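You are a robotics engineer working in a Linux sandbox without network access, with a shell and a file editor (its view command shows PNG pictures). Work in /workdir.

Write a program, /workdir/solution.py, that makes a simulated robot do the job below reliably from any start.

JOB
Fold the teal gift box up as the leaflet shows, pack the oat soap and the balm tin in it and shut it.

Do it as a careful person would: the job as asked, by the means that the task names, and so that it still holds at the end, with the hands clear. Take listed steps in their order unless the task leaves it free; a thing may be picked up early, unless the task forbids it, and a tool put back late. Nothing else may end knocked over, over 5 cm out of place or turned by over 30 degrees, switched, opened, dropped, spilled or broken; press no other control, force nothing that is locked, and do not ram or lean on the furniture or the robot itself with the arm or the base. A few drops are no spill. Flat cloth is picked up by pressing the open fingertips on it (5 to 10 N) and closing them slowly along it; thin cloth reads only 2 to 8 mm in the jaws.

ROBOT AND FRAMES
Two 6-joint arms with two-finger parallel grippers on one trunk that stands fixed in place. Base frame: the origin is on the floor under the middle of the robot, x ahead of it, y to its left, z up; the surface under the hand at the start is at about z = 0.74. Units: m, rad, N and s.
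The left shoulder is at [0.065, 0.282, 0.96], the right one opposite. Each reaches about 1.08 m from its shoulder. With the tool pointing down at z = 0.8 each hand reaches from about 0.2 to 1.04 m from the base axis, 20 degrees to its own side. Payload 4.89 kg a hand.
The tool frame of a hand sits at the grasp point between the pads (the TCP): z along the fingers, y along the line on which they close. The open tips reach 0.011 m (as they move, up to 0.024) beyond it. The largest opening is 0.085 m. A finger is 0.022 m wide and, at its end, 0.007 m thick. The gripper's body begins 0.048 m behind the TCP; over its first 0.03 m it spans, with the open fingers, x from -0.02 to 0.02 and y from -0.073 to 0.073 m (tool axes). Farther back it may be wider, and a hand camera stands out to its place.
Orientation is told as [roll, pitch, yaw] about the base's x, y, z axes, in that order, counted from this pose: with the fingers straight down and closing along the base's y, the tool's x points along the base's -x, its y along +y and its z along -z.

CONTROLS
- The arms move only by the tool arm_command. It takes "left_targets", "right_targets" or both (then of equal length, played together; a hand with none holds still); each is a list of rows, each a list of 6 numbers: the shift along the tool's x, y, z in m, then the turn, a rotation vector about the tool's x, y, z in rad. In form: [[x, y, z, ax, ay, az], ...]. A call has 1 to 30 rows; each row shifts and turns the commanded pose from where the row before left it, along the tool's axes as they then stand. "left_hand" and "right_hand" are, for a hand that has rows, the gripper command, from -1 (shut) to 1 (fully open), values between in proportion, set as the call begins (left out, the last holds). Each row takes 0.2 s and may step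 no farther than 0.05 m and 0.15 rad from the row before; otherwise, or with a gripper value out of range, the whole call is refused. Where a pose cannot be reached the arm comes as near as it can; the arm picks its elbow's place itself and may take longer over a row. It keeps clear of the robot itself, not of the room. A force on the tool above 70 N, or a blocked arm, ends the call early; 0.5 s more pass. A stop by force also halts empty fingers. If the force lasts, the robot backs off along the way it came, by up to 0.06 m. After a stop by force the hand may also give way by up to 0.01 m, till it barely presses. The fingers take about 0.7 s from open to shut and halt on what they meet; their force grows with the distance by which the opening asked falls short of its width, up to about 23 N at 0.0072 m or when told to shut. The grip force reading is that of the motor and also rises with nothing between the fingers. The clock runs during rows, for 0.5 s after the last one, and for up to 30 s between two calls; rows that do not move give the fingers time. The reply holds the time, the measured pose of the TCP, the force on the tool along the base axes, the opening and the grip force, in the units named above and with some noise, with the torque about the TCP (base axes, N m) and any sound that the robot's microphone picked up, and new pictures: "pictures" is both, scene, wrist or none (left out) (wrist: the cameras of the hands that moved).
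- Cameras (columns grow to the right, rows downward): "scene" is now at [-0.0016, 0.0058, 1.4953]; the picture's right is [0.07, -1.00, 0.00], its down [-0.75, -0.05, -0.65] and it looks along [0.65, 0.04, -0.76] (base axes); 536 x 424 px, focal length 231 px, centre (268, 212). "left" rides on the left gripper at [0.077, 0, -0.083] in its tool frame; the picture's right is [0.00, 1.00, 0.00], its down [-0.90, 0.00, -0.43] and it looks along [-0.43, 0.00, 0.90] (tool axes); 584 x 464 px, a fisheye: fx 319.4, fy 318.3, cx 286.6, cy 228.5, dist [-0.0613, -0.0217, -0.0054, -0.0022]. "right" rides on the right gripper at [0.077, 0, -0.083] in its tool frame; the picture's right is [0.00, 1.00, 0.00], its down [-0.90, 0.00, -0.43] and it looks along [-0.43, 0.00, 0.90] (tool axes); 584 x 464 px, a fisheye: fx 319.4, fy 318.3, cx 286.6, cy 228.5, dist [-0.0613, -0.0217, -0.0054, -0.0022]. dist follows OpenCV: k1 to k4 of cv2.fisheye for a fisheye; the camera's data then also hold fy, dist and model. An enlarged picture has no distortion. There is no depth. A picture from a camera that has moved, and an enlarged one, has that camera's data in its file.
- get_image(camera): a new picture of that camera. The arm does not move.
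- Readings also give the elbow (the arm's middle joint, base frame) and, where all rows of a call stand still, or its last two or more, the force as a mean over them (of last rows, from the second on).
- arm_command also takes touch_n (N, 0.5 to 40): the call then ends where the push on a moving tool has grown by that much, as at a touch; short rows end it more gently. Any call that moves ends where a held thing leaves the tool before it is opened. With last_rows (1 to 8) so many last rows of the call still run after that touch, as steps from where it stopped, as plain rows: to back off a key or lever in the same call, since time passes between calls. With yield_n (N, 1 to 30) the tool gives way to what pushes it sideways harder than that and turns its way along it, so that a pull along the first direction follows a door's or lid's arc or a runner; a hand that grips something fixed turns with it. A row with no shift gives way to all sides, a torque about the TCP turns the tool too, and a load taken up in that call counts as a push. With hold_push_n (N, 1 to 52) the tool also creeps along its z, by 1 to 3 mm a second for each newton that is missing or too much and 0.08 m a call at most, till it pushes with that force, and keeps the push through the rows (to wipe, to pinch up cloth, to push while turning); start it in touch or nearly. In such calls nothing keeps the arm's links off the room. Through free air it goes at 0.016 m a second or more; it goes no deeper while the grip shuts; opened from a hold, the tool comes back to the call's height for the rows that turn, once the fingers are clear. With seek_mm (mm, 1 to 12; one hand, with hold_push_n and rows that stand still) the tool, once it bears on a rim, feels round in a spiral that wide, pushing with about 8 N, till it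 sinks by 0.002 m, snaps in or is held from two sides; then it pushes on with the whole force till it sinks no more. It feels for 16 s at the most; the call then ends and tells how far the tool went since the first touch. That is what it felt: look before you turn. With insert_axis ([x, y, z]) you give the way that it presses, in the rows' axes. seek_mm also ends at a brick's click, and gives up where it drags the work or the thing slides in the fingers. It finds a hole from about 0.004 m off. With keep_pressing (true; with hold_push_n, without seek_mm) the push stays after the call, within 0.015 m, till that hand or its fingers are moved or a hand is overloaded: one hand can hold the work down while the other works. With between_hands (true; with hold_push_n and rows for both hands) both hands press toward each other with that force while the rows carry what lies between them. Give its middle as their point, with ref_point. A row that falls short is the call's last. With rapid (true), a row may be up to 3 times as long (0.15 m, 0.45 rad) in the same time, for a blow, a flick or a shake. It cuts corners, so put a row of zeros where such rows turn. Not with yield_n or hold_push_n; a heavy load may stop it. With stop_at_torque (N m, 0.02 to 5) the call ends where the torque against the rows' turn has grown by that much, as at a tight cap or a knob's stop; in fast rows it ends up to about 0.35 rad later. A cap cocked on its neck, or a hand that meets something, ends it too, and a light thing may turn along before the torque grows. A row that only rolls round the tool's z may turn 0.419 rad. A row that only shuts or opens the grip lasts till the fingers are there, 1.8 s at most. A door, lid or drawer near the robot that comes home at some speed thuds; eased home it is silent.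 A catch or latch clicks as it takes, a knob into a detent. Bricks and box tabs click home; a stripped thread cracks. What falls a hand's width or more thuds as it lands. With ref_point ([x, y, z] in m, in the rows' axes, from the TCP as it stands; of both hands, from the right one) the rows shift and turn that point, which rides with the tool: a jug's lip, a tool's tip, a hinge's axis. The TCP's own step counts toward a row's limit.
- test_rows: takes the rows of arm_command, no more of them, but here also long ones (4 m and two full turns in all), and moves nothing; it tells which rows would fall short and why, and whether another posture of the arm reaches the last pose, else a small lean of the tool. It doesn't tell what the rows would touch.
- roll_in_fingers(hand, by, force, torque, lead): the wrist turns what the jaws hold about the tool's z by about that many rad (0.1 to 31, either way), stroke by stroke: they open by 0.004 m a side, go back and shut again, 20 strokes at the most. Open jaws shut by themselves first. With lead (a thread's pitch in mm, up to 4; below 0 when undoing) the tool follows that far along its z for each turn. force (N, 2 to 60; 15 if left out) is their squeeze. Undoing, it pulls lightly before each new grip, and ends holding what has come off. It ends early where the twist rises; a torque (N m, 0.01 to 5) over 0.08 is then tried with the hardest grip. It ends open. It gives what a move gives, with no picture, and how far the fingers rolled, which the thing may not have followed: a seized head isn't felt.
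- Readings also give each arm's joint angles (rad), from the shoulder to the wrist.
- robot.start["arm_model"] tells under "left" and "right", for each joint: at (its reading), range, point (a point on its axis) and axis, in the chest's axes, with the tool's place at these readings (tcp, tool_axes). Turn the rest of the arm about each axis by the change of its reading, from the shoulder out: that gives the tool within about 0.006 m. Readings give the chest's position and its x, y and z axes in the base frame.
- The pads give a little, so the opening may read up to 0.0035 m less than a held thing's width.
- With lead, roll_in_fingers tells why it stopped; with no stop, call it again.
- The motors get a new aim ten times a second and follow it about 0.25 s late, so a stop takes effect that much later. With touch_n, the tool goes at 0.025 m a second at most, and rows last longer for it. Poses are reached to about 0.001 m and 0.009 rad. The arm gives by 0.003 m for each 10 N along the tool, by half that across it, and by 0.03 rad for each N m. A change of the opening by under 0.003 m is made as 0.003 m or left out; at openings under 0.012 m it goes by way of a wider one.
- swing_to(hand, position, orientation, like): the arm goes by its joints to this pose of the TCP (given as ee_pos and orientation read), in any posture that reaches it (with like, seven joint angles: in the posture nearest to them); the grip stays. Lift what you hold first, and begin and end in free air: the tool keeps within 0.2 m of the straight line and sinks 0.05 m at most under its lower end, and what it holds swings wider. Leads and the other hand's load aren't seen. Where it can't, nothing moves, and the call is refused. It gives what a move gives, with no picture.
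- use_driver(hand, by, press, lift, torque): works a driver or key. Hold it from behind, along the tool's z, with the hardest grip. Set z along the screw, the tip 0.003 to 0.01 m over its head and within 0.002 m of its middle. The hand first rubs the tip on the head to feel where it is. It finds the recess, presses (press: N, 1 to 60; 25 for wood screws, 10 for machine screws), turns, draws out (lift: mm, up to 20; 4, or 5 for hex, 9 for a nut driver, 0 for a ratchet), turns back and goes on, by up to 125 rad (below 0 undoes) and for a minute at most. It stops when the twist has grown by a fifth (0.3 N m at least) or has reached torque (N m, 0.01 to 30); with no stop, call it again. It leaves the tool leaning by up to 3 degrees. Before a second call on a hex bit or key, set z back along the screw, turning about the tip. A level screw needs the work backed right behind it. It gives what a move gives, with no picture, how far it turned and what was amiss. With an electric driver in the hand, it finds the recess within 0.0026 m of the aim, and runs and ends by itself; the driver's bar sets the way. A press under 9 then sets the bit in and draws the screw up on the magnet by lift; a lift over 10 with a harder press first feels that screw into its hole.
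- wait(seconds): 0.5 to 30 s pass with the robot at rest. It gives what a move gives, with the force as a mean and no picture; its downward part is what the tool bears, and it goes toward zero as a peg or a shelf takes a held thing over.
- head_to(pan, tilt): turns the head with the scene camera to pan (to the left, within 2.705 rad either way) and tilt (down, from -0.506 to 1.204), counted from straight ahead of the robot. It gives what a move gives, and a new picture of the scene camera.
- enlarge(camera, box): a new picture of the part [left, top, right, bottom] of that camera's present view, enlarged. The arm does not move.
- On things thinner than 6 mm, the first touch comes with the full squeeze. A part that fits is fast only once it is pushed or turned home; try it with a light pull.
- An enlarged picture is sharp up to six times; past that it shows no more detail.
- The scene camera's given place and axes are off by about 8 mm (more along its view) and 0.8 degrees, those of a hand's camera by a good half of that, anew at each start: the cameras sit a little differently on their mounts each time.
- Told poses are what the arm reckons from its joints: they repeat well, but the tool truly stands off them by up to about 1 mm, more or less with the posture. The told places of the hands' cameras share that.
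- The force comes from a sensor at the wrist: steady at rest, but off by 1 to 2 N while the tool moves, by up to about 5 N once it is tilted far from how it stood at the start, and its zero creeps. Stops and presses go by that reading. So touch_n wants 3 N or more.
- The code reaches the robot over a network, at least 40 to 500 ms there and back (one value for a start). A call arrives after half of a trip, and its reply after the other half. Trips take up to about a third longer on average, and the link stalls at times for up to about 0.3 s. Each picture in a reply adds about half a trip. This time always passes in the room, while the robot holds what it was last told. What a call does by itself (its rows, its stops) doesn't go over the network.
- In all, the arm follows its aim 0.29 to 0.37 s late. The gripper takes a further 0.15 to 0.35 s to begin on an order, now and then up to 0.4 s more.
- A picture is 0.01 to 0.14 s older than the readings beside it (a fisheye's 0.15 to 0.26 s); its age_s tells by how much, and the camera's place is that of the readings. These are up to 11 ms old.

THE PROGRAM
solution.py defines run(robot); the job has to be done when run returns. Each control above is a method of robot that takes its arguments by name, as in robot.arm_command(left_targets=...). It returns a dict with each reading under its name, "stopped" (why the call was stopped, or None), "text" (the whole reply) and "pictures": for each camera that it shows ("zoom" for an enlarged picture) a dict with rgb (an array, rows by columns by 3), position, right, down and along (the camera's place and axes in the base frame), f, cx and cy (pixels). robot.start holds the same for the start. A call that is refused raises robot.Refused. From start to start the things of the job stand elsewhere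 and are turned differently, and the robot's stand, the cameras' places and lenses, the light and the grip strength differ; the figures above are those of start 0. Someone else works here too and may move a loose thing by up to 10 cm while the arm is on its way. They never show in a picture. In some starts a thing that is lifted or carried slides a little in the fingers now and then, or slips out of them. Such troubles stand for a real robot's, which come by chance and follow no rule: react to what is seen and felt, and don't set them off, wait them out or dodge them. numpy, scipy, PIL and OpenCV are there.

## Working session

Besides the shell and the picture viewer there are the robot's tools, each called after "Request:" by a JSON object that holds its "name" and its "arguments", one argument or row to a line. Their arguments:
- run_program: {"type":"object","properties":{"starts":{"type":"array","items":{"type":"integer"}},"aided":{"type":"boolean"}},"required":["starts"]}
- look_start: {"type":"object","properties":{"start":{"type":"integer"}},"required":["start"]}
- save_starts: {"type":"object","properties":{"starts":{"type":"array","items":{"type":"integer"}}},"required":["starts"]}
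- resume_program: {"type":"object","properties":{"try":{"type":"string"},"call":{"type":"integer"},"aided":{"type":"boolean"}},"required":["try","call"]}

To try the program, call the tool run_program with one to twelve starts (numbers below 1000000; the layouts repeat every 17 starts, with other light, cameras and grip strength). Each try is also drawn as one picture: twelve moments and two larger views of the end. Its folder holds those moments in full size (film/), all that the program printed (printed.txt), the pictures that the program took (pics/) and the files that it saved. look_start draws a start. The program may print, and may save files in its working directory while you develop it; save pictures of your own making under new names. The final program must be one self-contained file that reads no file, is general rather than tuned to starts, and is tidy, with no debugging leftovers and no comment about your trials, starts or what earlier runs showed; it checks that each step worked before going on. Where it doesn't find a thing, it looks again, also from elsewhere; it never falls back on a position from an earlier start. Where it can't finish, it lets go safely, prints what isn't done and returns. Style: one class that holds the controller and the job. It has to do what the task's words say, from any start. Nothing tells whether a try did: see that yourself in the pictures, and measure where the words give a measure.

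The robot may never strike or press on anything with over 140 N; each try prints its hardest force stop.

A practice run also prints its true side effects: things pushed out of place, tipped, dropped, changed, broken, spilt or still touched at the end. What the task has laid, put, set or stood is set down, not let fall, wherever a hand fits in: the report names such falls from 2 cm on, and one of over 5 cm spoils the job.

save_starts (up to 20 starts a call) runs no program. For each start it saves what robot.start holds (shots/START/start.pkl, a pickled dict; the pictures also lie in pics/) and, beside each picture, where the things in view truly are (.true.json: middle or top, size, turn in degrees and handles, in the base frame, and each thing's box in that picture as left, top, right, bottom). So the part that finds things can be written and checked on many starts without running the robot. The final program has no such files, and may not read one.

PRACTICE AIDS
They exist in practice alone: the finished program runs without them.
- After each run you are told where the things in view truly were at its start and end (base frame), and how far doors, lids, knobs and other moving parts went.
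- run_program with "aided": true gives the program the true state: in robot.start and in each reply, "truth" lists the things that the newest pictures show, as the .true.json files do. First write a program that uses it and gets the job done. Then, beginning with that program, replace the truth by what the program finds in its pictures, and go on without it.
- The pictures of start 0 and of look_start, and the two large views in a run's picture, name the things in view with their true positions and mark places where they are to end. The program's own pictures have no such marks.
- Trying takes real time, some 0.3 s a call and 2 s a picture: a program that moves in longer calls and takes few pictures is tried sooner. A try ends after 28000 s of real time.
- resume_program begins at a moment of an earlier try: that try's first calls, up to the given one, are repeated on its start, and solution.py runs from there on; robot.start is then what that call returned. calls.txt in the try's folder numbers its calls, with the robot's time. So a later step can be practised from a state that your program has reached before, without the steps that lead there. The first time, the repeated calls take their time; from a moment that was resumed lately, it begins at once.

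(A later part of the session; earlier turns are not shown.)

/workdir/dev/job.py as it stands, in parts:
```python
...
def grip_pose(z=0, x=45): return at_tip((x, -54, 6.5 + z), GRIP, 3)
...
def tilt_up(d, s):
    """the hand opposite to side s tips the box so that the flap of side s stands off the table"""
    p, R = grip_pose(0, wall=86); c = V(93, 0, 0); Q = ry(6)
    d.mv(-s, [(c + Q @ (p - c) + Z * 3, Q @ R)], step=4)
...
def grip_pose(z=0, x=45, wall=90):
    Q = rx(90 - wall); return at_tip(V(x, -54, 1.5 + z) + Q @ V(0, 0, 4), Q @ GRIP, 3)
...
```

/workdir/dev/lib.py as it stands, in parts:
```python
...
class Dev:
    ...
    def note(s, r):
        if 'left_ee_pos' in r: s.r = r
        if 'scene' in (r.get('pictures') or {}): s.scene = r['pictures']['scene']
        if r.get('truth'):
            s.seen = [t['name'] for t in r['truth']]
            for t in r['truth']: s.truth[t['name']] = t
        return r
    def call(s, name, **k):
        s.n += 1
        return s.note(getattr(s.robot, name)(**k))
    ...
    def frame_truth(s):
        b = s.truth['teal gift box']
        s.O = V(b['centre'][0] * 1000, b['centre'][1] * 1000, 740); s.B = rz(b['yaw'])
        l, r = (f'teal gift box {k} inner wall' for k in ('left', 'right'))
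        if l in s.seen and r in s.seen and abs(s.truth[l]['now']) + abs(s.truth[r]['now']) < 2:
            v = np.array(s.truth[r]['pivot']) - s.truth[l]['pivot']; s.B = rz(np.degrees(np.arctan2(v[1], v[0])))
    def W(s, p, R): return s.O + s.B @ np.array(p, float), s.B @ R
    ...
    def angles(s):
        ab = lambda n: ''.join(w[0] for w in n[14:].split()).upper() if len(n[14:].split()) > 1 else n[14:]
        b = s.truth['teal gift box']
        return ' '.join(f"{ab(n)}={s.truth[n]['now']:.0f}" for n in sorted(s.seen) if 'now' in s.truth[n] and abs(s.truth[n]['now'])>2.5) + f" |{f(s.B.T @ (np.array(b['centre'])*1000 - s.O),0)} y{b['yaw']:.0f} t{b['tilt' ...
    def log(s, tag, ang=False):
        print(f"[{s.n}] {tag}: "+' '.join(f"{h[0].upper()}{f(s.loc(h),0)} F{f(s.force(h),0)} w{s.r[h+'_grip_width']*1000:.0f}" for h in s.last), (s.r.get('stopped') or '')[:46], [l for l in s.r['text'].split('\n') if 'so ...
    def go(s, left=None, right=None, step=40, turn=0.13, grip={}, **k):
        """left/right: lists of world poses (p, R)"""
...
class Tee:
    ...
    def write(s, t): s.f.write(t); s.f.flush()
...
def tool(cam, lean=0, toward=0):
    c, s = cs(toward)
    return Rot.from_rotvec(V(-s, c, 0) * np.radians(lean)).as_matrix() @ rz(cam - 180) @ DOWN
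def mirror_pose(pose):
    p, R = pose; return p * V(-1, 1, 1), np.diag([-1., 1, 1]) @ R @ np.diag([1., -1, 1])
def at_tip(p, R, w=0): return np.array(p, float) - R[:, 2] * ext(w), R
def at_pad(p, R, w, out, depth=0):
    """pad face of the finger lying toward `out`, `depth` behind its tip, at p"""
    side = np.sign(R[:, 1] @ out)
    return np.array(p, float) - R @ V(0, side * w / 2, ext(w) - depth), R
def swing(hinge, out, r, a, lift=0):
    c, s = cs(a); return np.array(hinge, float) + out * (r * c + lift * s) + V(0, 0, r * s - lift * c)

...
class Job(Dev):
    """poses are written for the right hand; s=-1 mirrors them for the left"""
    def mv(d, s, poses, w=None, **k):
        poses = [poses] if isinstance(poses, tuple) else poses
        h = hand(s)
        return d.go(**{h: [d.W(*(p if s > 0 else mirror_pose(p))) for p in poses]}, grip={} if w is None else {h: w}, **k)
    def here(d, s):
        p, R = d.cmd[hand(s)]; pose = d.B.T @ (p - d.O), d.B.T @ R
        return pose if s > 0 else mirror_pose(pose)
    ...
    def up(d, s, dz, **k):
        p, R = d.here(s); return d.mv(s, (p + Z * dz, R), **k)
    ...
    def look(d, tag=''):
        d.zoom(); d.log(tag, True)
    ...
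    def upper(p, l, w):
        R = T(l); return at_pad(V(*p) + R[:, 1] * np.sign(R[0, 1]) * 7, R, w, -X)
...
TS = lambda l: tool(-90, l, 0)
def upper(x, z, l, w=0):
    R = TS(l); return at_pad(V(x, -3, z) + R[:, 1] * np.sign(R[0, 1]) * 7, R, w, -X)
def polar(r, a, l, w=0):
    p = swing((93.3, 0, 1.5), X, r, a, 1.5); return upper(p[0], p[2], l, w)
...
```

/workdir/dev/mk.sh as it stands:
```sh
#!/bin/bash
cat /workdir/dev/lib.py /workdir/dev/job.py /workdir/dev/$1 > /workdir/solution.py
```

```bash
cd /workdir/dev; cat geo.py; cat vis.py; cat sh.py; cat e19.py; echo ------; cat e20.py; echo -----; cat e16.py; cat t1.py
```

```text
"""offline geometry: gripper, arm, box panels, renderer"""
import numpy as np, cv2, pickle
from scipy.spatial import cKDTree
from PIL import Image
from lib import *
def boxpts(lo,hi,res=2.5):
    ax=[np.linspace(a,b,max(2,int(np.ceil((b-a)/res))+1)) for a,b in zip(lo,hi)]
    G=np.stack(np.meshgrid(*ax,indexing='ij'),-1); m=np.ones(G.shape[:3],bool); m[1:-1,1:-1,1:-1]=False
    return G[m]
def link(a,b,r,hx):
    a,b=np.array(a,float),np.array(b,float); L=np.linalg.norm(b-a); u=(b-a)/L; n=V(-u[1],u[0])
    P=boxpts((-hx,-r,-r*.7),(hx,r,L+r*.7))
    return np.c_[P[:,0],a+P[:,1:2]*n+P[:,2:3]*u]
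def cyl(a,b,r,res=4):
    a,b=np.array(a,float),np.array(b,float); L=np.linalg.norm(b-a); u=(b-a)/L
    n=np.cross(u,V(.3,.5,.81)); n/=np.linalg.norm(n); m=np.cross(u,n); out=[]
    for t,rr in [(t,r) for t in np.arange(0,L+res,res)]+[(t,q) for t in (0,L) for q in np.arange(res,r,res)]:
        an=np.arange(0,2*np.pi,res/rr); out.append(a+u*min(t,L)+rr*(np.outer(np.cos(an),n)+np.outer(np.sin(an),m)))
    return np.vstack(out)
_gc={}
def gripper(w):
    w=round(w)
    if w in _gc: return _gc[w]
    e=-32.7+np.sqrt(57**2-(w/2-5.5)**2); h=w/2; G={}
    dj=(np.interp(w,[0,40,85],[58,64,62]),np.interp(w,[0,40,85],[-68,-78,-86]))
    for s,n in ((1,'+'),(-1,'-')):
        M=V(1,s,1)
        G['pad'+n]=boxpts((-11,h,e-38),(11,h+7,e),1.5)*M
        G['back'+n]=boxpts((-7.5,h+7,e-44),(7.5,h+13,e-7),2)*M
        G['knuck'+n]=np.vstack([link((h+7.5,e-45),(h+26,e-51),6,13),link((h+7.5,e-45),(13,-78),6.5,16)])*M
        G['coup'+n]=np.vstack([link((h+26,e-51),dj,6,13),link(dj,(35,-85),6,6)])*M
    G['body']=np.vstack([boxpts((-19,-19,-62),(19,19,-48),3),boxpts((-19,-32,-75),(19,32,-62),3),boxpts((-20,-43,-97),(20,43,-75),3),cyl((0,0,-96),(0,0,-190),39)])
    G['cam']=np.vstack([boxpts((-13,-15,-26),(13,15,0),3)@ry(-25.5).T+V(77,0,-83),cyl((70,0,-108),(38,0,-122),7)])
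    G['block']=boxpts((-56,-18,-124),(-30,18,-80),3)
    _gc[w]=G; return G
# ---- arms
AM=pickle.load(open('/workdir/shots/16/start.pkl','rb'))['arm_model']
def fk(h,q,pts=False):
    m=AM[h]; R=np.eye(3); t=V(0,0,960); P=[]
    for i in range(7):
        p=np.array(m['point'][i])*1000; P.append((R@p+t,R@np.array(m['axis'][i])))
        if i==2: continue
        a=np.array(m['axis'][i]); Q=Rot.from_rotvec(a/np.linalg.norm(a)*(q[i]-m['at'][i])).as_matrix()
        t=t+R@(p-Q@p); R=R@Q
    p=R@(np.array(m['tcp'])*1000)+t; T=R@np.array(m['tool_axes']).T
    return (p,T,P) if pts else (p,T)
def ik(h,p,R,q0=None):
    q=np.array(AM[h]['at'] if q0 is None else q0,float); lo,hi=np.array(AM[h]['range']).T
    for it in range(60):
        pp,T,P=fk(h,q,True); e=np.r_[p-pp,200*Rot.from_matrix(R@T.T).as_rotvec()]
        if np.linalg.norm(e)<.3: break
        J=np.array([np.r_[np.cross(a,pp-c),200*a] for c,a in P]).T
        dq=J.T@np.linalg.solve(J@J.T+np.eye(6)*30,e); q=np.clip(q+dq/max(1,np.abs(dq).max()/.3),lo,hi)
    return q,np.linalg.norm(e)
def armpts(h,q):
    p,T,P=fk(h,q,True); w2,a5=P[5]; w1,a4=P[4]; el=P[3][0]; z=T[:,2]; c=p-z*242
    u=(c-w2)/np.linalg.norm(c-w2); v=(w2-w1)/np.linalg.norm(w2-w1)
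    return {'w3':cyl(p-z*190,c-z*58,40,6),'w2':cyl(w2-u*58,c,40,6),'w1':cyl(w1-v*55,w2,40,6),'fore':cyl(el,w1,42,8)}
# ---- box
def mirror(poly): return [(-x,y) for x,y in poly]
PAN={'base':(None,None,None,[(-93,-54),(93,-54),(93,54),(-93,54)]),
 'FW':('base',(0,-54),(-1,0),[(-90,-54),(90,-54),(90,-116.7),(-90,-116.7)]),
 'BW':('base',(0,54),(1,0),[(-90,54),(90,54),(90,117),(-90,117)]),
 'lid':('BW',(0,117),(1,0),[(-82,117),(82,117),(82,221.5),(-82,221.5)]),
 'TF':('lid',(0,221.5),(1,0),[(-77.6,221.5),(77.6,221.5),(77.6,260),(71,275),(60,279),(-60,279),(-71,275),(-77.6,260)])}
for n,s in (('R',1),('L',-1)):
    m=(lambda p:p) if s>0 else mirror
    PAN[n+'FE']=('FW',(s*90,0),(0,-s),m([(90,-57),(135,-57),(139.3,-61),(139.3,-99.5),(114.5,-113.2),(90,-114.5)]))
    PAN[n+'BE']=('BW',(s*90,0),(0,-s),m([(90,57),(135,57),(139.3,61),(139.3,99.5),(114.5,113.2),(90,114.5)]))
    PAN[n+'OW']=('base',(s*93.3,0),(0,-s),m([(93.3,-55.3),(156.3,-55.3),(156.3,55.3),(93.3,55.3)]))
    PAN[n+'WT']=(n+'OW',(s*156.3,0),(0,-s),m([(156.3,-51.2),(163,-51.2),(163,51.2),(156.3,51.2)]))
    PAN[n+'IW']=(n+'WT',(s*163,0),(0,-s),m([(163,-51),(224,-48.2),(224,48.2),(163,51)]))
    PAN[n+'LW']=('lid',(s*82,0),(0,-s),m([(82,120),(97,123.5),(112,133),(127,150),(136,169),(136,197),(82,216)]))
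def panel_T(ang):
    T={}
    for n,(par,piv,ax,poly) in PAN.items():
        if par is None: T[n]=(np.eye(3),V(0,0,1.5)); continue
        R,t=T[par]; Q=Rot.from_rotvec(V(*ax,0)*np.radians(ang.get(n,0))).as_matrix(); p=V(*piv,0)
        T[n]=(R@Q,t+R@(p-Q@p))
    return T
def polydist(poly,P):
    A=np.array(poly,float); B=np.roll(A,-1,0); E=B-A
    D=P[:,None,:2]-A; t=np.clip((D*E).sum(-1)/(E*E).sum(-1),0,1)
    d=np.linalg.norm(D-t[...,None]*E,axis=-1).min(1); cr=E[:,0]*D[...,1]-E[:,1]*D[...,0]
    d=np.where((cr>=0).all(1)|(cr<=0).all(1),-d,d); z=np.abs(P[:,2])-1.5
    return np.where((d<0)&(z<0),np.maximum(d,z),np.hypot(np.maximum(d,0),np.maximum(z,0)))
_pp={}
def panel_pts(n,res=1.2):
    if n not in _pp:
        A=np.array(PAN[n][3]); G=np.stack(np.meshgrid(np.arange(A[:,0].min(),A[:,0].max()+res,res),np.arange(A[:,1].min(),A[:,1].max()+res,res),[0]),-1).reshape(-1,3)
        d=polydist(PAN[n][3],G); G=G[d<=0]; _pp[n]=(G,d[d<=0]>-1.2)
    return _pp[n]
def hand_parts(pose,w): return {k:P@pose[1].T+pose[0] for k,P in gripper(w).items()}
def near(hands,ang,lim=4):
    """hands: {name:(pose in box frame,w)} -> list of close pairs"""
    T=panel_T(ang); out=[]; H={h:hand_parts(*v) for h,v in hands.items()}
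    for h,parts in H.items():
        for k,P in parts.items():
            if P[:,2].min()<lim: out.append((f'{h[0]}.{k}','table',P[:,2].min()))
            for n,(R,t) in T.items():
                Q=(P-t)@R; Q=Q[np.abs(Q[:,2])<lim+1.5]
                if len(Q):
                    d=polydist(PAN[n][3],Q).min()
                    if d<lim: out.append((f'{h[0]}.{k}',n,d))
    if len(H)==2:
        a,b=H.values(); tr=cKDTree(np.vstack(list(b.values())))
        d,k=min((tr.query(P)[0].min(),k) for k,P in a.items())
        if d<25: out.append((k,'otherhand',d))
    return ' '.join(f'{a}:{b}={d:.0f}' for a,b,d in out)
def render(hands,ang,az=-60,el=30,c=(0,0,60),span=360,size=420,extra=[],label=''):
    T=panel_T(ang); Ps=[];Cs=[]
    v=V(cs(el)[0]*cs(az)[0],cs(el)[0]*cs(az)[1],cs(el)[1]); r=V(-cs(az)[1],cs(az)[0],0); u=np.cross(v,r)
    for n,(R,t) in T.items():
        G,e=panel_pts(n); sh=.55+.45*abs(R[:,2]@V(.3,-.5,.8)); col=np.tile((V(40,170,170) if R[:,2]@v>0 else V(60,190,110))*sh,(len(G),1)); col[e]=(0,50,50)
        Ps.append(G@R.T+t); Cs.append(col)
    for h,val in hands.items():
        for k,P in hand_parts(*val).items():
            b=V(220,90,90) if h[0]=='l' else V(90,110,230); b=V(240,220,60) if k[:3]=='pad' else b*{'c':.7,'b':1,'k':.85}[k[0]]
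            Ps.append(P); dd=P@v; Cs.append(np.outer(.6+.4*(dd-dd.min())/(np.ptp(dd)+1e-9),b))
    for P in extra: Ps.append(P); dd=P@v; Cs.append(np.outer(.5+.5*(dd-dd.min())/(np.ptp(dd)+1e-9),V(180,180,180)))
    P=np.vstack(Ps)-c; C=np.vstack(Cs); o=np.argsort(P@v); P,C=P[o],C[o]; k=size/span
    x=(P@r*k+size/2).astype(int); y=(size/2-P@u*k).astype(int); im=np.full((size+4,size+4,3),255,'u1'); m=(x>=0)&(x<size)&(y>=0)&(y<size); x,y,C=x[m],y[m],C[m]
    n=max(2,min(4,int(2.2*k))); dx,dy=[a.ravel() for a in np.meshgrid(range(n),range(n))]
    im[(y[:,None]+dy).ravel(),(x[:,None]+dx).ravel()]=np.repeat(C,n*n,0)
    cv2.putText(im,label,(4,14),0,.45,(200,0,0)); return im
def grid(ims,cols,out='/workdir/pics/g.png'):
    ims=ims+[np.full_like(ims[0],255)]*(-len(ims)%cols)
    Image.fromarray(np.vstack([np.hstack(ims[i:i+cols]) for i in range(0,len(ims),cols)])).save(out)
def kids(n): return [n]+[k for c,v in PAN.items() if v[0]==n for k in kids(c)]
def push(pose,w,ang,joint,amax=178):
    P=np.vstack([v for k,v in hand_parts(pose,w).items() if k not in('cam','block')]); P=P[((P-pose[0])@pose[1][:,2])>-100]
    while ang.get(joint,0)<amax:
        T=panel_T(ang); d=1
        for n in kids(joint):
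            Q=(P-T[n][1])@T[n][0]; Q=Q[np.abs(Q[:,2])<1.5]
            if len(Q): d=min(d,polydist(PAN[n][3],Q).min())
        if d>-0.3: break
        ang[joint]=ang.get(joint,0)+1
    return ang
def interp(a,b,t): return a[0]+(b[0]-a[0])*t, a[1]@Rot.from_rotvec(Rot.from_matrix(a[1].T@b[1]).as_rotvec()*t).as_matrix()
def world(pose,x,y=0): return V(x,y,740)+rz(-90)@pose[0], rz(-90)@pose[1]
def trace(path,w,ang,joint,other=None,h='right',lim=8,show=None,xs=(520,700),**view):
    ang=dict(ang); ims=[]; q={}
    for i,pose in enumerate(path):
        wi=w[i] if isinstance(w,list) else w
        if joint:
            n=1 if i==0 else int(np.linalg.norm(pose[0]-path[i-1][0])/1.5)+2
            for t in np.arange(1,n+1)/n: push(interp(path[max(i-1,0)],pose,t),wi,ang,joint)
        H={h[0]:(pose,wi)}
        if other: H['l' if h=='right' else 'r']=other
        bad=''
        for x in xs:
            if x not in q:
                for s in (0,-2,2):
                    q0=np.array(AM[h]['at']); q0[6]=s; q[x],e=ik(h,*world(pose,x),q0)
                    if e<1: break
            else: q[x],e=ik(h,*world(pose,x),q[x])
            if e>1: bad+=f' UNREACH{x}:{e:.0f}'
        txt=' '.join(t for t in near(H,ang,lim).split() if not(other and t.startswith(('l.pad','l.back') if h=='right' else ('r.pad','r.back')) and t.split(':')[1][:4] in('tabl','base')))
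        print(i,ang.get(joint),txt,bad,f'q7={q[xs[0]][6]:.1f}')
        if show and i in show: ims.append(render(H,ang,label=str(i),**view))
    return ims
import numpy as np, cv2, json
from PIL import Image
def load(path):
    c=json.load(open(path.replace('.png','.json'))); c['rgb']=np.array(Image.open(path).convert('RGB'))
    for k in ('position','right','down','along'): c[k]=np.array(c[k])
    return c
def project(c,P):
    d=np.asarray(P,float)/1000-c['position']
    x,y,z=d@c['right'],d@c['down'],d@c['along']
    if c.get('model')=='fisheye':
        r=np.hypot(x,y)+1e-12; t=np.arctan2(r,z); k=c['dist']
        td=t*(1+k[0]*t**2+k[1]*t**4+k[2]*t**6+k[3]*t**8)
        return c['cx']+c['f']*td*x/r, c['cy']+c['fy']*td*y/r
    return c['cx']+c['f']*x/z, c['cy']+c['f']*y/z
def ortho(c,O,yaw,x0,x1,y0,y1,res,z=3):
    X,Y=np.meshgrid(np.arange(x0,x1,res),np.arange(y1,y0,-res))
    a=np.radians(yaw)
    P=np.stack([O[0]+X*np.cos(a)-Y*np.sin(a),O[1]+X*np.sin(a)+Y*np.cos(a),0*X+740+z],-1)
    u,v=project(c,P)
    return cv2.remap(c['rgb'],u.astype('f4'),v.astype('f4'),cv2.INTER_CUBIC)
def sheet(paths,out,cols=3,scale=1):
    ims=[Image.open(p).convert('RGB') for p in paths]
    ims=[i.resize((int(i.width*scale),int(i.height*scale)),Image.LANCZOS) for i in ims]
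    w=max(i.width for i in ims);h=max(i.height for i in ims)
    from PIL import ImageDraw
    W=Image.new('RGB',(w*min(cols,len(ims)),h*((len(ims)+cols-1)//cols)))
    for k,im in enumerate(ims):
        ImageDraw.Draw(im).text((3,3),paths[k].split('/')[-1],fill=(255,0,0))
        W.paste(im,((k%cols)*w,(k//cols)*h))
    W.save(out)
import sys,glob
from vis import *
# usage: sh.py run cols scale patterns...
run=sorted(glob.glob('/workdir/runs/*'))[-1] if sys.argv[1]=='last' else glob.glob(f'/workdir/runs/{sys.argv[1]}*')[0]
ps=[]
for p in sys.argv[4:]: ps+=sorted(glob.glob(f'{run}/pics/{p}.png'))
sheet(ps,'/workdir/pics/s.png',int(sys.argv[2]),float(sys.argv[3]))
print(run,len(ps))
def run(robot):
    d = Job(robot); d.call('get_image',camera='scene'); d.frame_truth()
    do_bw3(d)
    grip_fw(d,-1); carry(d,-1,55); press_fw(d,-1); d.look('carried')
    do_ears(d,1); side_roll(d,1)
------
def run(robot):
    d = Job(robot); d.call('get_image',camera='scene'); d.frame_truth(); d.last=['right']
    d.cmd['left']=d.W(*mirror_pose(grip_pose(-6,wall=88)))
    r=d.mv(1, [at_pad((95.3, -3, 30), tool(-90), 10, X)] * 4, w=0); print({k:v for k,v in r.items() if not k.startswith(('left','right','truth','chest','text'))}); print([l for l in r['text'].split('\n') if not l.startswith(('left','right','chest'))][:6])
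    d.mv(1, [d.here(1)] * 4, w=30); d.up(1,50); d.look('up')
    d.mv(1,[at_tip((90,10,80),tool(-90))]*3,w=0)
    for z in (66,63,60):
        d.mv(1,at_tip((90,10,z),tool(-90)),step=3); d.look(f'z{z}')
    d.dwell(8); d.up(1,30); d.look('rel')
    R=tool(0,20,30)
    d.mv(1,[at_tip((200,20,120),R),at_tip((200,110,120),R),at_tip((70,105,100),R)]); d.look('behind')
    for y in (75,65,58):
        d.mv(1,at_tip((70,y,100),R),step=4); d.look(f'y{y}')
    d.mv(1,[at_tip((70,105,100),R),at_tip((200,110,120),R)]); d.look('rel')
-----
def run(robot):
    d = Job(robot); d.frame_truth(); lg = d.log; d.log = lambda *a: None
    a, b = find_edge(d); yaw = np.degrees(np.arctan2(*(b - a)[::-1]))
    for i in range(2): drag(d, (a + b) / 2 + (rz(yaw) @ V(0, 30, 0))[:2], yaw)
    d.log = lg; do_bw1(d)
    d.hold(-1, 5, 28, tool(0, 20, 30), high=40, depth=9)
    P = lambda p, l: at_pad(p, tool(0, l, -90), 14, Y)
    d.mv(1, [P((100, -135, 120), 40), P((65, -135, -18), 40)], w=0)
    up = [fw_pose(65, *a) for a in ((40, 48, 38), (60, 47, 35), (80, 46, 30), (100, 46, 30), (120, 46, 30), (135, 46, 30), (151, 46, 30))]
    d.mv(1, [P((65, -102, -18), 40)] + [fw_pose(65, *a) for a in ((0, 48, 40), (20, 48, 40))] + up[:5], step=20); d.see('120')
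    d.mv(1, up[5:], step=20); d.dwell(12); d.see('peak')
    d.mv(1, up[::-1], step=30); d.see('rest')
from geo import *
exec(open('job.py').read())
M=mirror_pose
import geo
_n=geo.near
geo.near=lambda *a:' '.join(t for t in _n(*a).split() if not(t.startswith('l.') and (':FW' in t or ':LIW' in t)))
hf=(M(at_tip((185,0,5),FLAP_HOLD,60)),60)
trace(bw3_path(),0,{'BW':70,'FW':85},'BW',hf,lim=10,xs=(460,650))
```

View /workdir/start0/pics/000_scene.png

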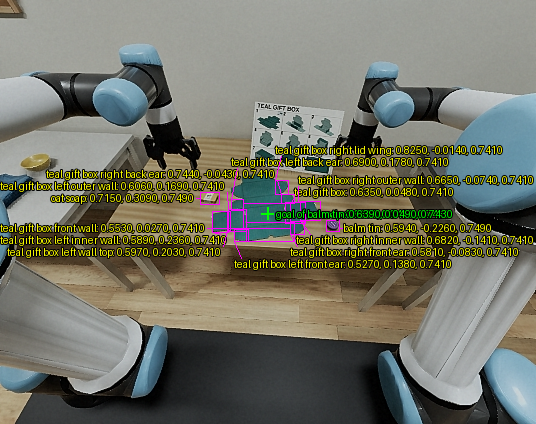

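```bash
cd /workdir; ls runs | tail -12; ls pics; ls runs/034*/ runs/034*/pics | head -80
```

```text
027_start13
028_start13
029_start0
029_start15
029_start30
029_start5
030_start13
031_start13
032_start13
033_start13
034_start13
035_start13
all.png
g.png
leaf.png
m.png
o.png
s.png
runs/034_start13/:
calls.txt
film
film.png
pics
printed.txt
solution.py

runs/034_start13/pics:
077_scene.json
077_scene.png
085_zoom.json
085_zoom.png
088_zoom.json
088_zoom.png
091_zoom.json
091_zoom.png
101_zoom.json
101_zoom.png
104_zoom.json
104_zoom.png
107_zoom.json
107_zoom.png
109_zoom.json
109_zoom.png
114_zoom.json
114_zoom.png
117_zoom.json
117_zoom.png
120_zoom.json
120_zoom.png
122_zoom.json
122_zoom.png
127_zoom.json
127_zoom.png
130_zoom.json
130_zoom.png
134_zoom.json
134_zoom.png
136_zoom.json
136_zoom.png
138_zoom.json
138_zoom.png
140_zoom.json
140_zoom.png
142_zoom.json
142_zoom.png
144_zoom.json
144_zoom.png
147_zoom.json
147_zoom.png
149_zoom.json
149_zoom.png
151_zoom.json
151_zoom.png
153_zoom.json
153_zoom.png
156_zoom.json
156_zoom.png
```

View /workdir/pics/leaf.png

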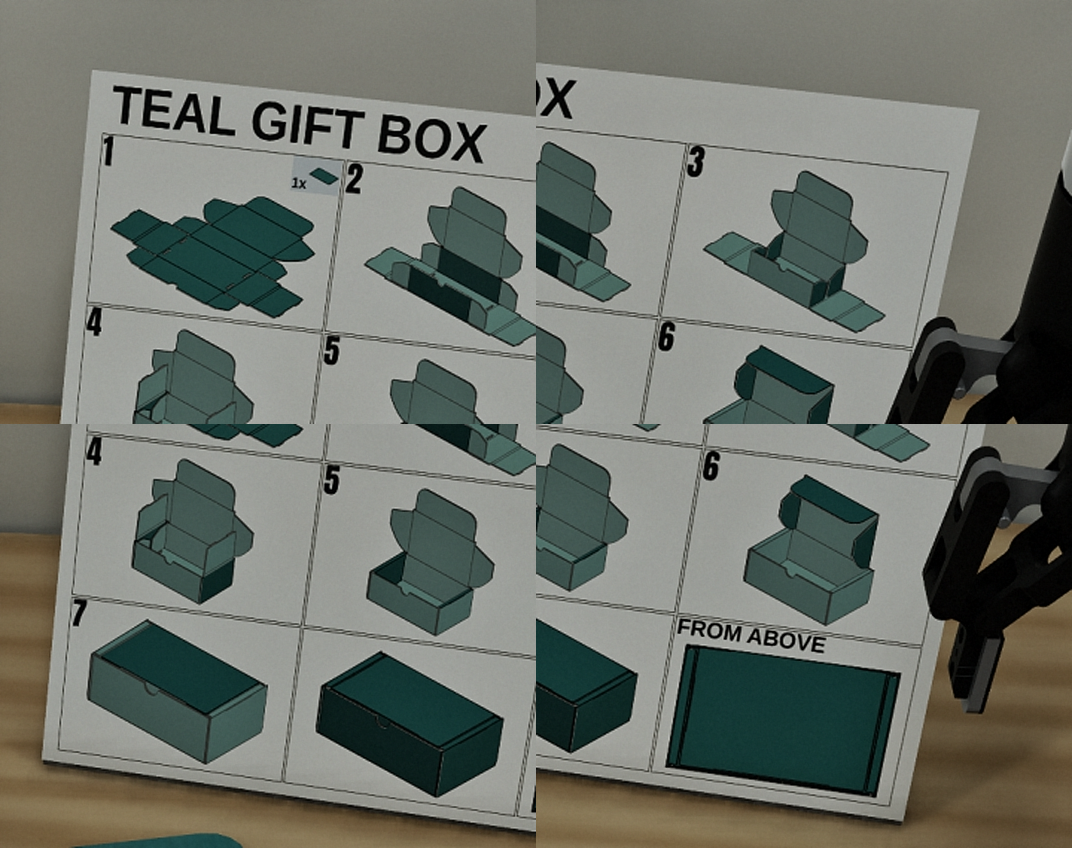

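```bash
cd /workdir/dev; cat ../runs/034_start13/printed.txt | cut -c1-220; cat ../runs/035_start13/printed.txt | cut -c1-260; python3 sh.py 034 4 0.6 '13[0468]_zoom' '14[02479]_zoom' '15*_zoom'
```

```text
[7] bw3: R(7,23,54) F(3,9,16) w0   BW=141 FW=85 LBE=-8 LFE=-6 lid=3 RBE=-8 |(0,-4,1) y-93 t0
[9] dwelt: R(7,21,51) F(2,5,10) w0   BW=146 FW=85 LBE=-23 LFE=-6 lid=3 RBE=-23 |(0,-4,1) y-93 t0
[12] bw rel: R(215,155,168) F(-1,-0,1) w0   BW=87 FW=85 LBE=-10 LFE=-6 lid=3 RBE=-10 |(0,-4,2) y-93 t0
[20] carried: L(-51,-57,29) F(1,-3,15) w3   BW=85 FW=85 LBE=-10 LFE=-6 lid=3 RBE=-10 RFE=-6 |(-1,-1,2) y-93 t0
[23] 40: R(142,43,36) F(-1,2,1) w0   BW=92 FW=86 LBE=-10 LFE=-6 RBE=34 RFE=-6 |(0,-1,2) y-93 t1
[25] 100: R(107,9,38) F(-0,1,2) w0   BW=90 FW=85 LBE=-10 LFE=-6 RBE=98 RFE=-6 |(0,-1,2) y-93 t0
[27] ear1: R(71,13,35) F(-1,-1,1) w0   BW=85 FW=85 LFE=-6 lid=3 RBE=143 RFE=-6 |(-1,0,2) y-93 t0
[31] rel: R(179,22,89) F(-2,1,2) w0   BW=81 FW=85 LBE=-10 LFE=-6 RBE=85 RFE=-6 |(-1,0,2) y-93 t0
[34] 40: R(129,-47,59) F(0,-2,0) w0   BW=81 FW=85 LBE=-10 LFE=-6 RBE=85 RFE=36 |(-1,1,2) y-92 t0
[36] 100: R(101,-16,59) F(1,0,2) w0   BW=81 FW=85 LBE=-10 LFE=-6 RBE=85 RFE=99 |(-1,1,2) y-92 t0
[38] ear-1: R(73,-25,59) F(1,1,1) w0   BW=81 FW=85 LBE=-10 LFE=-6 lid=3 RBE=85 RFE=146 |(-1,1,2) y-92 t0
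[42] rel: R(132,-34,128) F(-1,0,1) w0   BW=81 FW=85 LBE=-10 LFE=-6 RBE=85 RFE=87 |(-1,1,2) y-93 t0
[45] tilt: L(-54,-56,36) F(3,2,-1) w3   BW=81 FW=84 LBE=-10 LFE=-6 LOW=5 lid=3 RFE=87 |(-1,0,13) y-93 t6
[48] under: L(-51,-55,29) F(1,-3,14) w3   BW=81 FW=88 LBE=-10 LFE=-6 RBE=85 RFE=87 RIW=5 ROW=9 RWT=5 |(-1,0,2) y-93 t0
[50] A: R(173,-4,108) F(-1,1,2) w0   BW=81 FW=88 LBE=-10 LFE=-6 RBE=85 RFE=87 RIW=7 ROW=54 RWT=8 |(-1,0,2) y-93 t0
[52] B0: R(131,-4,100) F(-0,0,1) w50   BW=81 FW=88 LBE=-10 LFE=-6 RBE=88 RFE=89 RIW=5 ROW=85 RWT=6 |(-1,0,2) y-93 t0
[54] B1: R(108,-4,94) F(1,1,3) w50   BW=81 FW=88 LFE=-6 lid=3 RBE=90 RFE=90 RIW=13 ROW=90 RWT=18 |(-1,0,2) y-93 t0
[56] B2: R(85,-4,82) F(1,-1,3) w50   BW=81 FW=88 LFE=-6 lid=3 RBE=90 RFE=90 RIW=13 ROW=90 RWT=63 |(-1,0,1) y-93 t0
[58] B3: R(75,-4,70) F(-0,1,4) w50   BW=82 FW=88 LFE=-6 lid=3 RBE=90 RFE=90 RIW=38 ROW=90 RWT=69 |(-1,0,1) y-93 t0
[60] B4: R(71,-4,55) F(-1,0,3) w50   BW=82 FW=88 LFE=-6 lid=3 RBE=90 RFE=90 RIW=56 ROW=90 RWT=72 |(-1,0,1) y-93 t0
[62] w36: R(77,-4,54) F(-3,-0,2) w36   BW=82 FW=88 LFE=-6 lid=3 RBE=89 RFE=89 RIW=66 ROW=89 RWT=76 |(-1,0,1) y-93 t0
[64] w22: R(84,-4,54) F(-2,1,1) w23   BW=82 FW=88 LFE=-6 lid=3 RBE=89 RFE=89 RIW=83 ROW=89 RWT=76 |(-1,0,2) y-93 t0
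[66] w0: R(91,-4,55) F(-2,-0,1) w9   BW=82 FW=88 LFE=-6 lid=3 RBE=90 RFE=90 RIW=108 ROW=90 RWT=72 |(0,0,2) y-93 t0
[69] up: R(90,-4,134) F(-0,0,0) w40   BW=82 FW=88 LFE=-6 lid=3 RBE=90 RFE=90 RIW=107 ROW=90 RWT=72 |(0,0,2) y-93 t0
{'stopped': None, 'clock': 260.1, 'head pan, tilt': [-0.204, 0.654], 'pictures': {}}
['clock: 260.1', 'head pan, tilt: [-0.204, 0.654]']
[5] up: R(90,-3,104) F(-1,0,1) w30   BW=82 FW=88 LBE=-10 LFE=-6 lid=3 RBE=85 RFE=87 RIW=61 ROW=57 RWT=44 |(1,0,1) y-93 t0
[8] z66: R(90,9,92) F(-0,-3,7) w0   BW=82 FW=88 LBE=-10 LFE=-6 lid=3 RBE=85 RFE=87 RIW=69 ROW=49 RWT=49 |(1,0,1) y-93 t0
[10] z63: R(89,9,92) F(-1,-4,13) w0   BW=82 FW=88 LBE=-10 LFE=-6 lid=3 RBE=86 RFE=87 RIW=69 ROW=49 RWT=49 |(1,0,1) y-93 t0
[12] z60: R(89,9,92) F(-1,-5,20) w0   BW=83 FW=88 LBE=-10 LFE=-6 lid=3 RBE=87 RFE=87 RIW=70 ROW=50 RWT=48 |(1,0,1) y-93 t0
[15] rel: R(90,9,114) F(-1,-0,0) w0   BW=85 FW=88 LBE=-10 LFE=-6 RBE=85 RFE=87 RIW=58 ROW=49 RWT=43 |(1,0,2) y-93 t0
[17] behind: R(76,108,123) F(-1,1,1) w0   BW=85 FW=88 LBE=-10 LFE=-6 RBE=85 RFE=87 RIW=58 RWT=43 |(1,0,2) y-93 t0
[19] y75: R(77,79,123) F(0,2,2) w0   BW=92 FW=88 LBE=-10 LFE=-6 lid=4 RBE=88 RIW=58 ROW=49 RWT=43 |(1,0,2) y-93 t0
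[21] y65: R(77,69,123) F(-1,2,2) w0   BW=90 FW=89 LBE=-10 LFE=-6 lid=10 RBE=86 RIW=59 ROW=49 RWT=43 |(1,0,2) y-93 t1
[23] y58: R(77,62,124) F(0,4,4) w0   BW=90 FW=90 LBE=-10 LFE=-6 lid=13 RBE=86 RIW=59 ROW=48 RWT=43 |(1,0,4) y-93 t2
[25] rel: R(206,114,144) F(-1,0,0) w0   BW=87 FW=88 LBE=-10 LFE=-6 lid=3 RFE=87 RIW=58 RWT=43 |(1,0,2) y-93 t0
/workdir/runs/034_start13 12
```

View /workdir/pics/s.png

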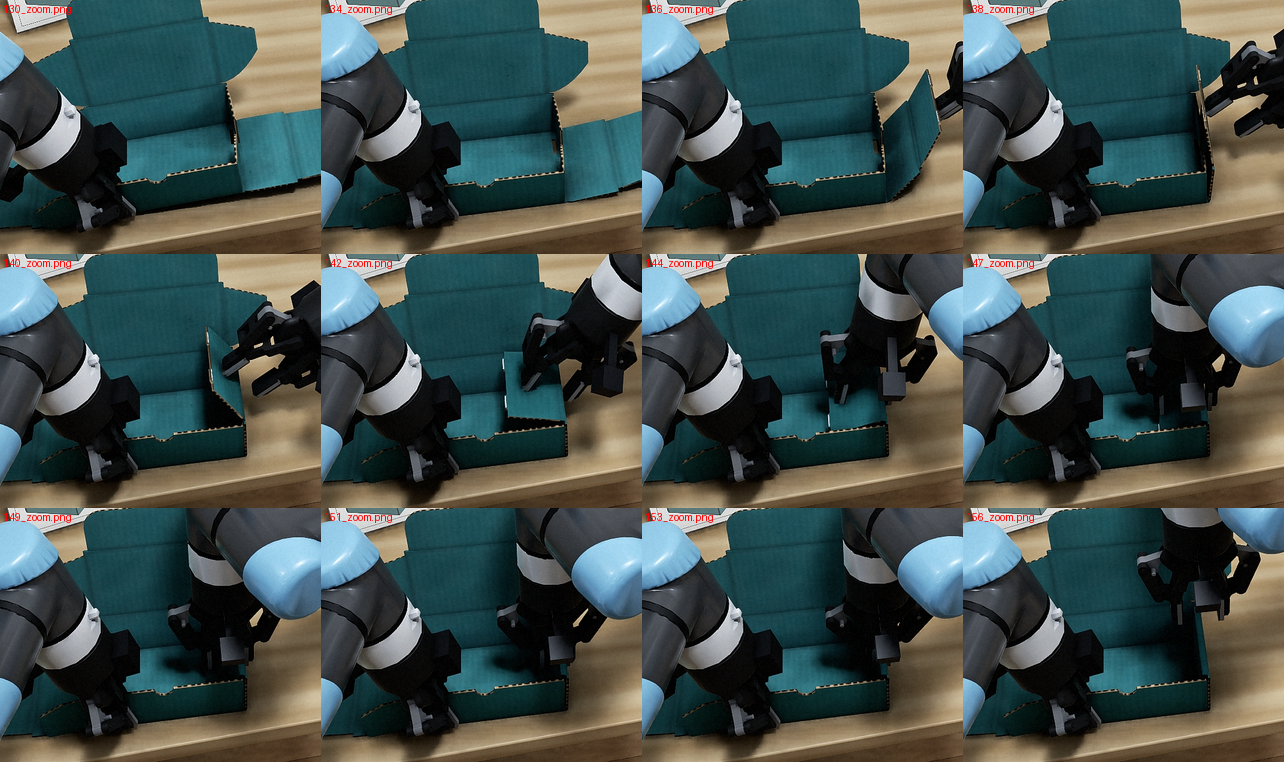

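```bash
cd /workdir/dev; python3 - <<'E'
s=open('lib.py').read()
s=s.replace("""[l for l in s.r['text'].split('\\n') if 'sound' in l or 'hear' in l or 'micro' in l] or '', s.angles()""","""s.angles()""")
s=s.replace("""        if 'left_ee_pos' in r: s.r = r
""","""        if 'left_ee_pos' in r:
            s.r = r
            odd = {k: v for k, v in r.items() if not k.startswith(('left', 'right', 'chest', 'head', 'truth', 'text', 'pictures', 'clock', 'stopped', 'arm_model'))}
            if odd: print('  !', s.n, str(odd)[:160])
""")
open('lib.py','w').write(s)
E
cat >> job.py <<'E'
def nudge(d, s):
    R = tool(0, 20, 30)
    d.mv(s, [at_tip((200, 20, 130), R), at_tip((200, 110, 120), R), at_tip((75, 105, 90), R)], w=0)
    d.mv(s, at_tip((75, 70, 90), R), step=6); d.look('nudge')
    d.mv(s, at_tip((75, 100, 90), R), step=5); d.mv(s, [at_tip((210, 110, 120), R)]); d.look('rel')
def side_roll(d, s):
    d.mv(s, [upper(250, 110, 40), upper(250, 12, 40)], w=0); tilt_up(d, s)
    d.mv(s, [upper(210, 12, 40)], step=15); d.mv(-s, [grip_pose(0, wall=88), grip_pose(-6, wall=88)], step=3); d.look('under')
    d.mv(s, [polar(r, a, l) for a, r, l in ((15, 116, 40), (30, 114, 42), (45, 113, 46), (60, 112, 50))], step=25)
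    d.mv(s, [polar(112, 60, 50, 50)] * 3 + [polar(110, a, 50, 50) for a in (75, 90)], w=50, step=15)
    arm = lambda t: swing((91.8, 0, 64.5), X, 45, 90 + t, 1.5)
    d.mv(s, [upper(*arm(t)[::2], 50, 50) for t in (15, 30)], step=15); d.look('B1')
    low = lambda x, z, l, w=50: at_pad((x, -3, z), TS(l), w, X)
    d.mv(s, [low(95.3, z, l) for z, l in ((56, 46), (54, 38), (51, 30))], step=15); d.look('B2')
    d.mv(s, [low(95.3, z, l) for z, l in ((48, 20), (43, 12), (38, 5), (32, 2))], step=15); d.look('B4')
    for w in (36, 22, 0):
        d.mv(s, [at_pad((95.3, -3, 30), tool(-90), max(w, 10), X)] * 4, w=w); d.look(f'w{w}')
    for z in (26, 22):
        d.mv(s, [at_pad((95.3, -3, z), tool(-90), 10, X)] * 2); d.look(f'z{z}')
    d.mv(s, [d.here(s)] * 4, w=40)
    d.up(s, 80); d.look('up')
E
cat > e21.py <<'E'
def run(robot):
    d = Job(robot); d.call('get_image',camera='scene'); d.frame_truth(); d.last=['right']
    d.cmd['left']=d.W(*mirror_pose(grip_pose(-6,wall=85)))
    nudge(d,1); side_roll(d,1)
E
./mk.sh e21.py; sed -n 95,99p ../runs/034_start13/calls.txt | cut -c1-150
```

```text
95 228.5 s arm_command
96 229.8 s arm_command
97 230.1 s enlarge
98 233.9 s arm_command
99 235.6 s arm_command
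```

Request:
{"name": "resume_program", "arguments": {
  "try": "034_start13",
  "call": 97,
  "aided": true
}}

```text
start 13: the program ran to its end; ended at 278 s after 33 calls; force stops 0; side effects: gift box is still touched; gift box front is still touched; picture: runs/036_start13/film.png
truly, at the start (base frame, m): teal gift box middle [0.625, -0.059, 0.741], turned -86.0 degrees; oat soap middle [0.769, 0.23, 0.749], turned -104.0 degrees; teal gift box inside top [0.629, -0.059, 0.743], turned -86.0 degrees; balm tin middle [0.658, -0.347, 0.749], turned -82.0 degrees; teal gift box left inner wall middle [0.61, 0.134, 0.741], turned to 0.0 degrees (shut 90.0, open 0.0); teal gift box right inner wall middle [0.64, -0.253, 0.741], turned to 0.0 degrees (shut 90.0, open 0.0); teal gift box left wall top middle [0.612, 0.1, 0.741], turned to 0.0 degrees (shut 90.0, open 0.0); teal gift box right wall top middle [0.637, -0.219, 0.741], turned to 0.0 degrees (shut 90.0, open 0.0); teal gift box left outer wall middle [0.615, 0.065, 0.741], turned to -0.0 degrees (shut 90.0, open 0.0); teal gift box left back ear middle [0.7, 0.061, 0.741], turned to 0.0 degrees (shut 90.0, open 0.0); teal gift box right outer wall middle [0.634, -0.184, 0.741], turned to -0.0 degrees (shut 90.0, open 0.0); teal gift box right front ear middle [0.55, -0.179, 0.741], turned to -0.0 degrees (shut 90.0, open 0.0); teal gift box left front ear middle [0.532, 0.048, 0.741], turned to -0.0 degrees (shut 90.0, open 0.0); teal gift box right back ear middle [0.717, -0.166, 0.741], turned to 0.0 degrees (shut 90.0, open 0.0); teal gift box left lid wing middle [0.786, 0.059, 0.741], turned to 0.0 degrees (shut 90.0, open 0.0); teal gift box right lid wing middle [0.802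, -0.151, 0.741], turned to 0.0 degrees (shut 90.0, open 0.0)
truly, at the end (base frame, m): teal gift box middle [0.569, -0.003, 0.742], turned -93.0 degrees; teal gift box inside top [0.573, -0.004, 0.743], turned -93.0 degrees; balm tin middle [0.658, -0.347, 0.749], turned -82.0 degrees; teal gift box front wall middle [0.514, -0.001, 0.773], turned to 87.8 degrees (shut 90.0, open 0.0); teal gift box right inner wall middle [0.564, -0.108, 0.813], turned to 41.2 degrees (shut 90.0, open 0.0); teal gift box left front ear middle [0.518, 0.113, 0.771], turned to -6.1 degrees (shut 90.0, open 0.0); teal gift box right lid wing middle [0.623, -0.112, 0.857], turned to 1.5 degrees (shut 90.0, open 0.0); teal gift box right wall top middle [0.562, -0.135, 0.794], turned to 56.5 degrees (shut 90.0, open 0.0); teal gift box left outer wall middle [0.576, 0.121, 0.742], turned to 0.7 degrees (shut 90.0, open 0.0); teal gift box right front ear middle [0.533, -0.093, 0.773], turned to 86.9 degrees (shut 90.0, open 0.0); teal gift box right back ear middle [0.597, -0.097, 0.773], turned to 84.7 degrees (shut 90.0, open 0.0); teal gift box right outer wall middle [0.563, -0.117, 0.766], turned to 51.0 degrees (shut 90.0, open 0.0); teal gift box lid middle [0.629, -0.007, 0.857], turned to 3.3 degrees (shut 90.0, open 0.0); teal gift box back wall middle [0.626, -0.006, 0.773], turned to 85.5 degrees (shut 90.0, open 0.0); teal gift box left wall top middle [0.578, 0.156, 0.742], turned to 0.5 degrees (shut 90.0, open 0.0); teal gift box tuck flap middle [0.631, -0.007, 0.937], turned to 0.0 degrees (shut 90.0, open 0.0)
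truly, parts that move: teal gift box left inner wall turns from 90 (shut) to 0 (open) degrees: 0 at the start, 0 to 0.3 on the way, 0.3 at the end; teal gift box right inner wall turns from 90 (shut) to 0 (open) degrees: 0 at the start, 0 to 73 on the way, 41.2 at the end; teal gift box left wall top turns from 90 (shut) to 0 (open) degrees: 0 at the start, -0.2 to 0.5 on the way, 0.5 at the end; teal gift box right wall top turns from 90 (shut) to 0 (open) degrees: 0 at the start, 0 to 97.9 on the way, 56.5 at the end; teal gift box left outer wall turns from 90 (shut) to 0 (open) degrees: -0 at the start, -0 to 4.6 on the way, 0.7 at the end; teal gift box left back ear turns from 90 (shut) to 0 (open) degrees: 0 at the start, -23.3 to 0 on the way, -9.8 at the end; teal gift box right outer wall turns from 90 (shut) to 0 (open) degrees: -0 at the start, -0 to 90.4 on the way, 51 at the end; teal gift box right front ear turns from 90 (shut) to 0 (open) degrees: -0 at the start, -6.1 to 146.3 on the way, 86.9 at the end
  ! 0 {'5.36 times; it has an f, cx and cy of its own': ''}
[4] nudge: R(82,75,113) F(-1,1,2) w0  BW=92 FW=85 LBE=-10 LFE=-6 lid=6 RBE=85 RFE=87 |(0,0,2) y-93 t0
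[7] rel: R(217,114,143) F(-1,0,0) w0  BW=87 FW=85 LBE=-10 LFE=-6 lid=4 RBE=85 RFE=87 |(0,0,2) y-93 t0
[12] under: L(-51,-56,29) F(1,-2,15) w3  BW=86 FW=88 LBE=-10 LFE=-6 lid=3 RBE=85 RFE=87 RIW=4 ROW=10 RWT=5 |(0,-1,2) y-93 t0
[16] B1: R(108,-2,93) F(1,2,3) w50  BW=85 FW=88 LBE=-10 LFE=-6 lid=3 RBE=90 RFE=90 RIW=13 ROW=90 RWT=18 |(0,-1,2) y-93 t0
[18] B2: R(84,-3,82) F(-0,-1,4) w50  BW=85 FW=88 LBE=-10 LFE=-6 lid=3 RBE=90 RFE=90 RIW=12 ROW=90 RWT=64 |(0,-1,1) y-93 t0
[20] B4: R(71,-2,54) F(-2,2,2) w50  BW=85 FW=88 LBE=-10 LFE=-6 lid=3 RBE=90 RFE=90 RIW=28 ROW=90 RWT=97 |(0,-1,2) y-93 t0
[22] w36: R(77,-3,54) F(-2,0,2) w37  BW=86 FW=88 LBE=-10 LFE=-6 lid=3 RBE=90 RFE=90 RIW=42 ROW=90 RWT=98 |(0,-1,1) y-93 t0
[24] w22: R(84,-3,54) F(-4,-0,1) w23  BW=86 FW=88 LBE=-10 LFE=-6 lid=3 RBE=89 RFE=89 RIW=60 ROW=90 RWT=98 |(0,-1,1) y-93 t0
[26] w0: R(88,-3,54) F(-9,-1,1) w20  BW=86 FW=88 LBE=-10 LFE=-6 lid=3 RBE=89 RFE=89 RIW=71 ROW=89 RWT=92 |(2,-1,2) y-93 t0
[28] z26: R(88,-3,54) F(-6,-3,10) w20  BW=86 FW=88 LBE=-10 LFE=-6 lid=3 RBE=89 RFE=89 RIW=72 ROW=89 RWT=91 |(2,-1,1) y-93 t0
[30] z22: R(88,-3,54) F(-5,-5,17) w20  BW=86 FW=88 LBE=-10 LFE=-6 lid=3 RBE=89 RFE=89 RIW=73 ROW=89 RWT=91 |(2,-1,1) y-93 t0
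[33] up: R(91,-3,126) F(-1,0,0) w40  BW=86 FW=88 LFE=-6 lid=3 RBE=85 RFE=87 RIW=41 ROW=51 RWT=56 |(1,-1,2) y-93 t0
```

```bash
cd /workdir/dev; sed -i "s/'stopped', 'arm_model'))}/'stopped', 'arm_model')) and 'times;' not in k}/" lib.py
cat > e22.py <<'E'
def run(robot):
    d = Job(robot); d.call('get_image',camera='scene'); d.frame_truth(); d.last=['right']; s=1
    d.cmd['left']=d.W(*mirror_pose(grip_pose(-6,wall=88)))
    def P(l, w, z=9):
        R = TS(l); p, R = at_pad((95.3, -3, z + 38), R, w, X, depth=38); return p, R
    d.mv(s, [P(-4, 40, 20), P(-8, 40)], w=40, step=8); d.look('low')
    for w in (32, 24, 0):
        d.mv(s, [P(-8, max(w, 15))] * 4, w=w); d.look(f'w{w}')
    d.mv(s, [P(-4, 12), P(0, 10)]); d.look('upright')
    for z in (6, 3):
        d.mv(s, [P(0, 10, z)] * 2); d.look(f'z{z}')
    d.mv(s, [d.here(s)] * 4, w=30)
    d.up(s, 110); d.look('up')
E
./mk.sh e22.py; sed -n 116,121p ../runs/036_start13/calls.txt | cut -c1-150
```

```text
116 262.7 s arm_command
117 263.0 s enlarge
118 264.8 s arm_command
119 265.1 s enlarge
120 267.0 s arm_command
121 267.3 s enlarge
```

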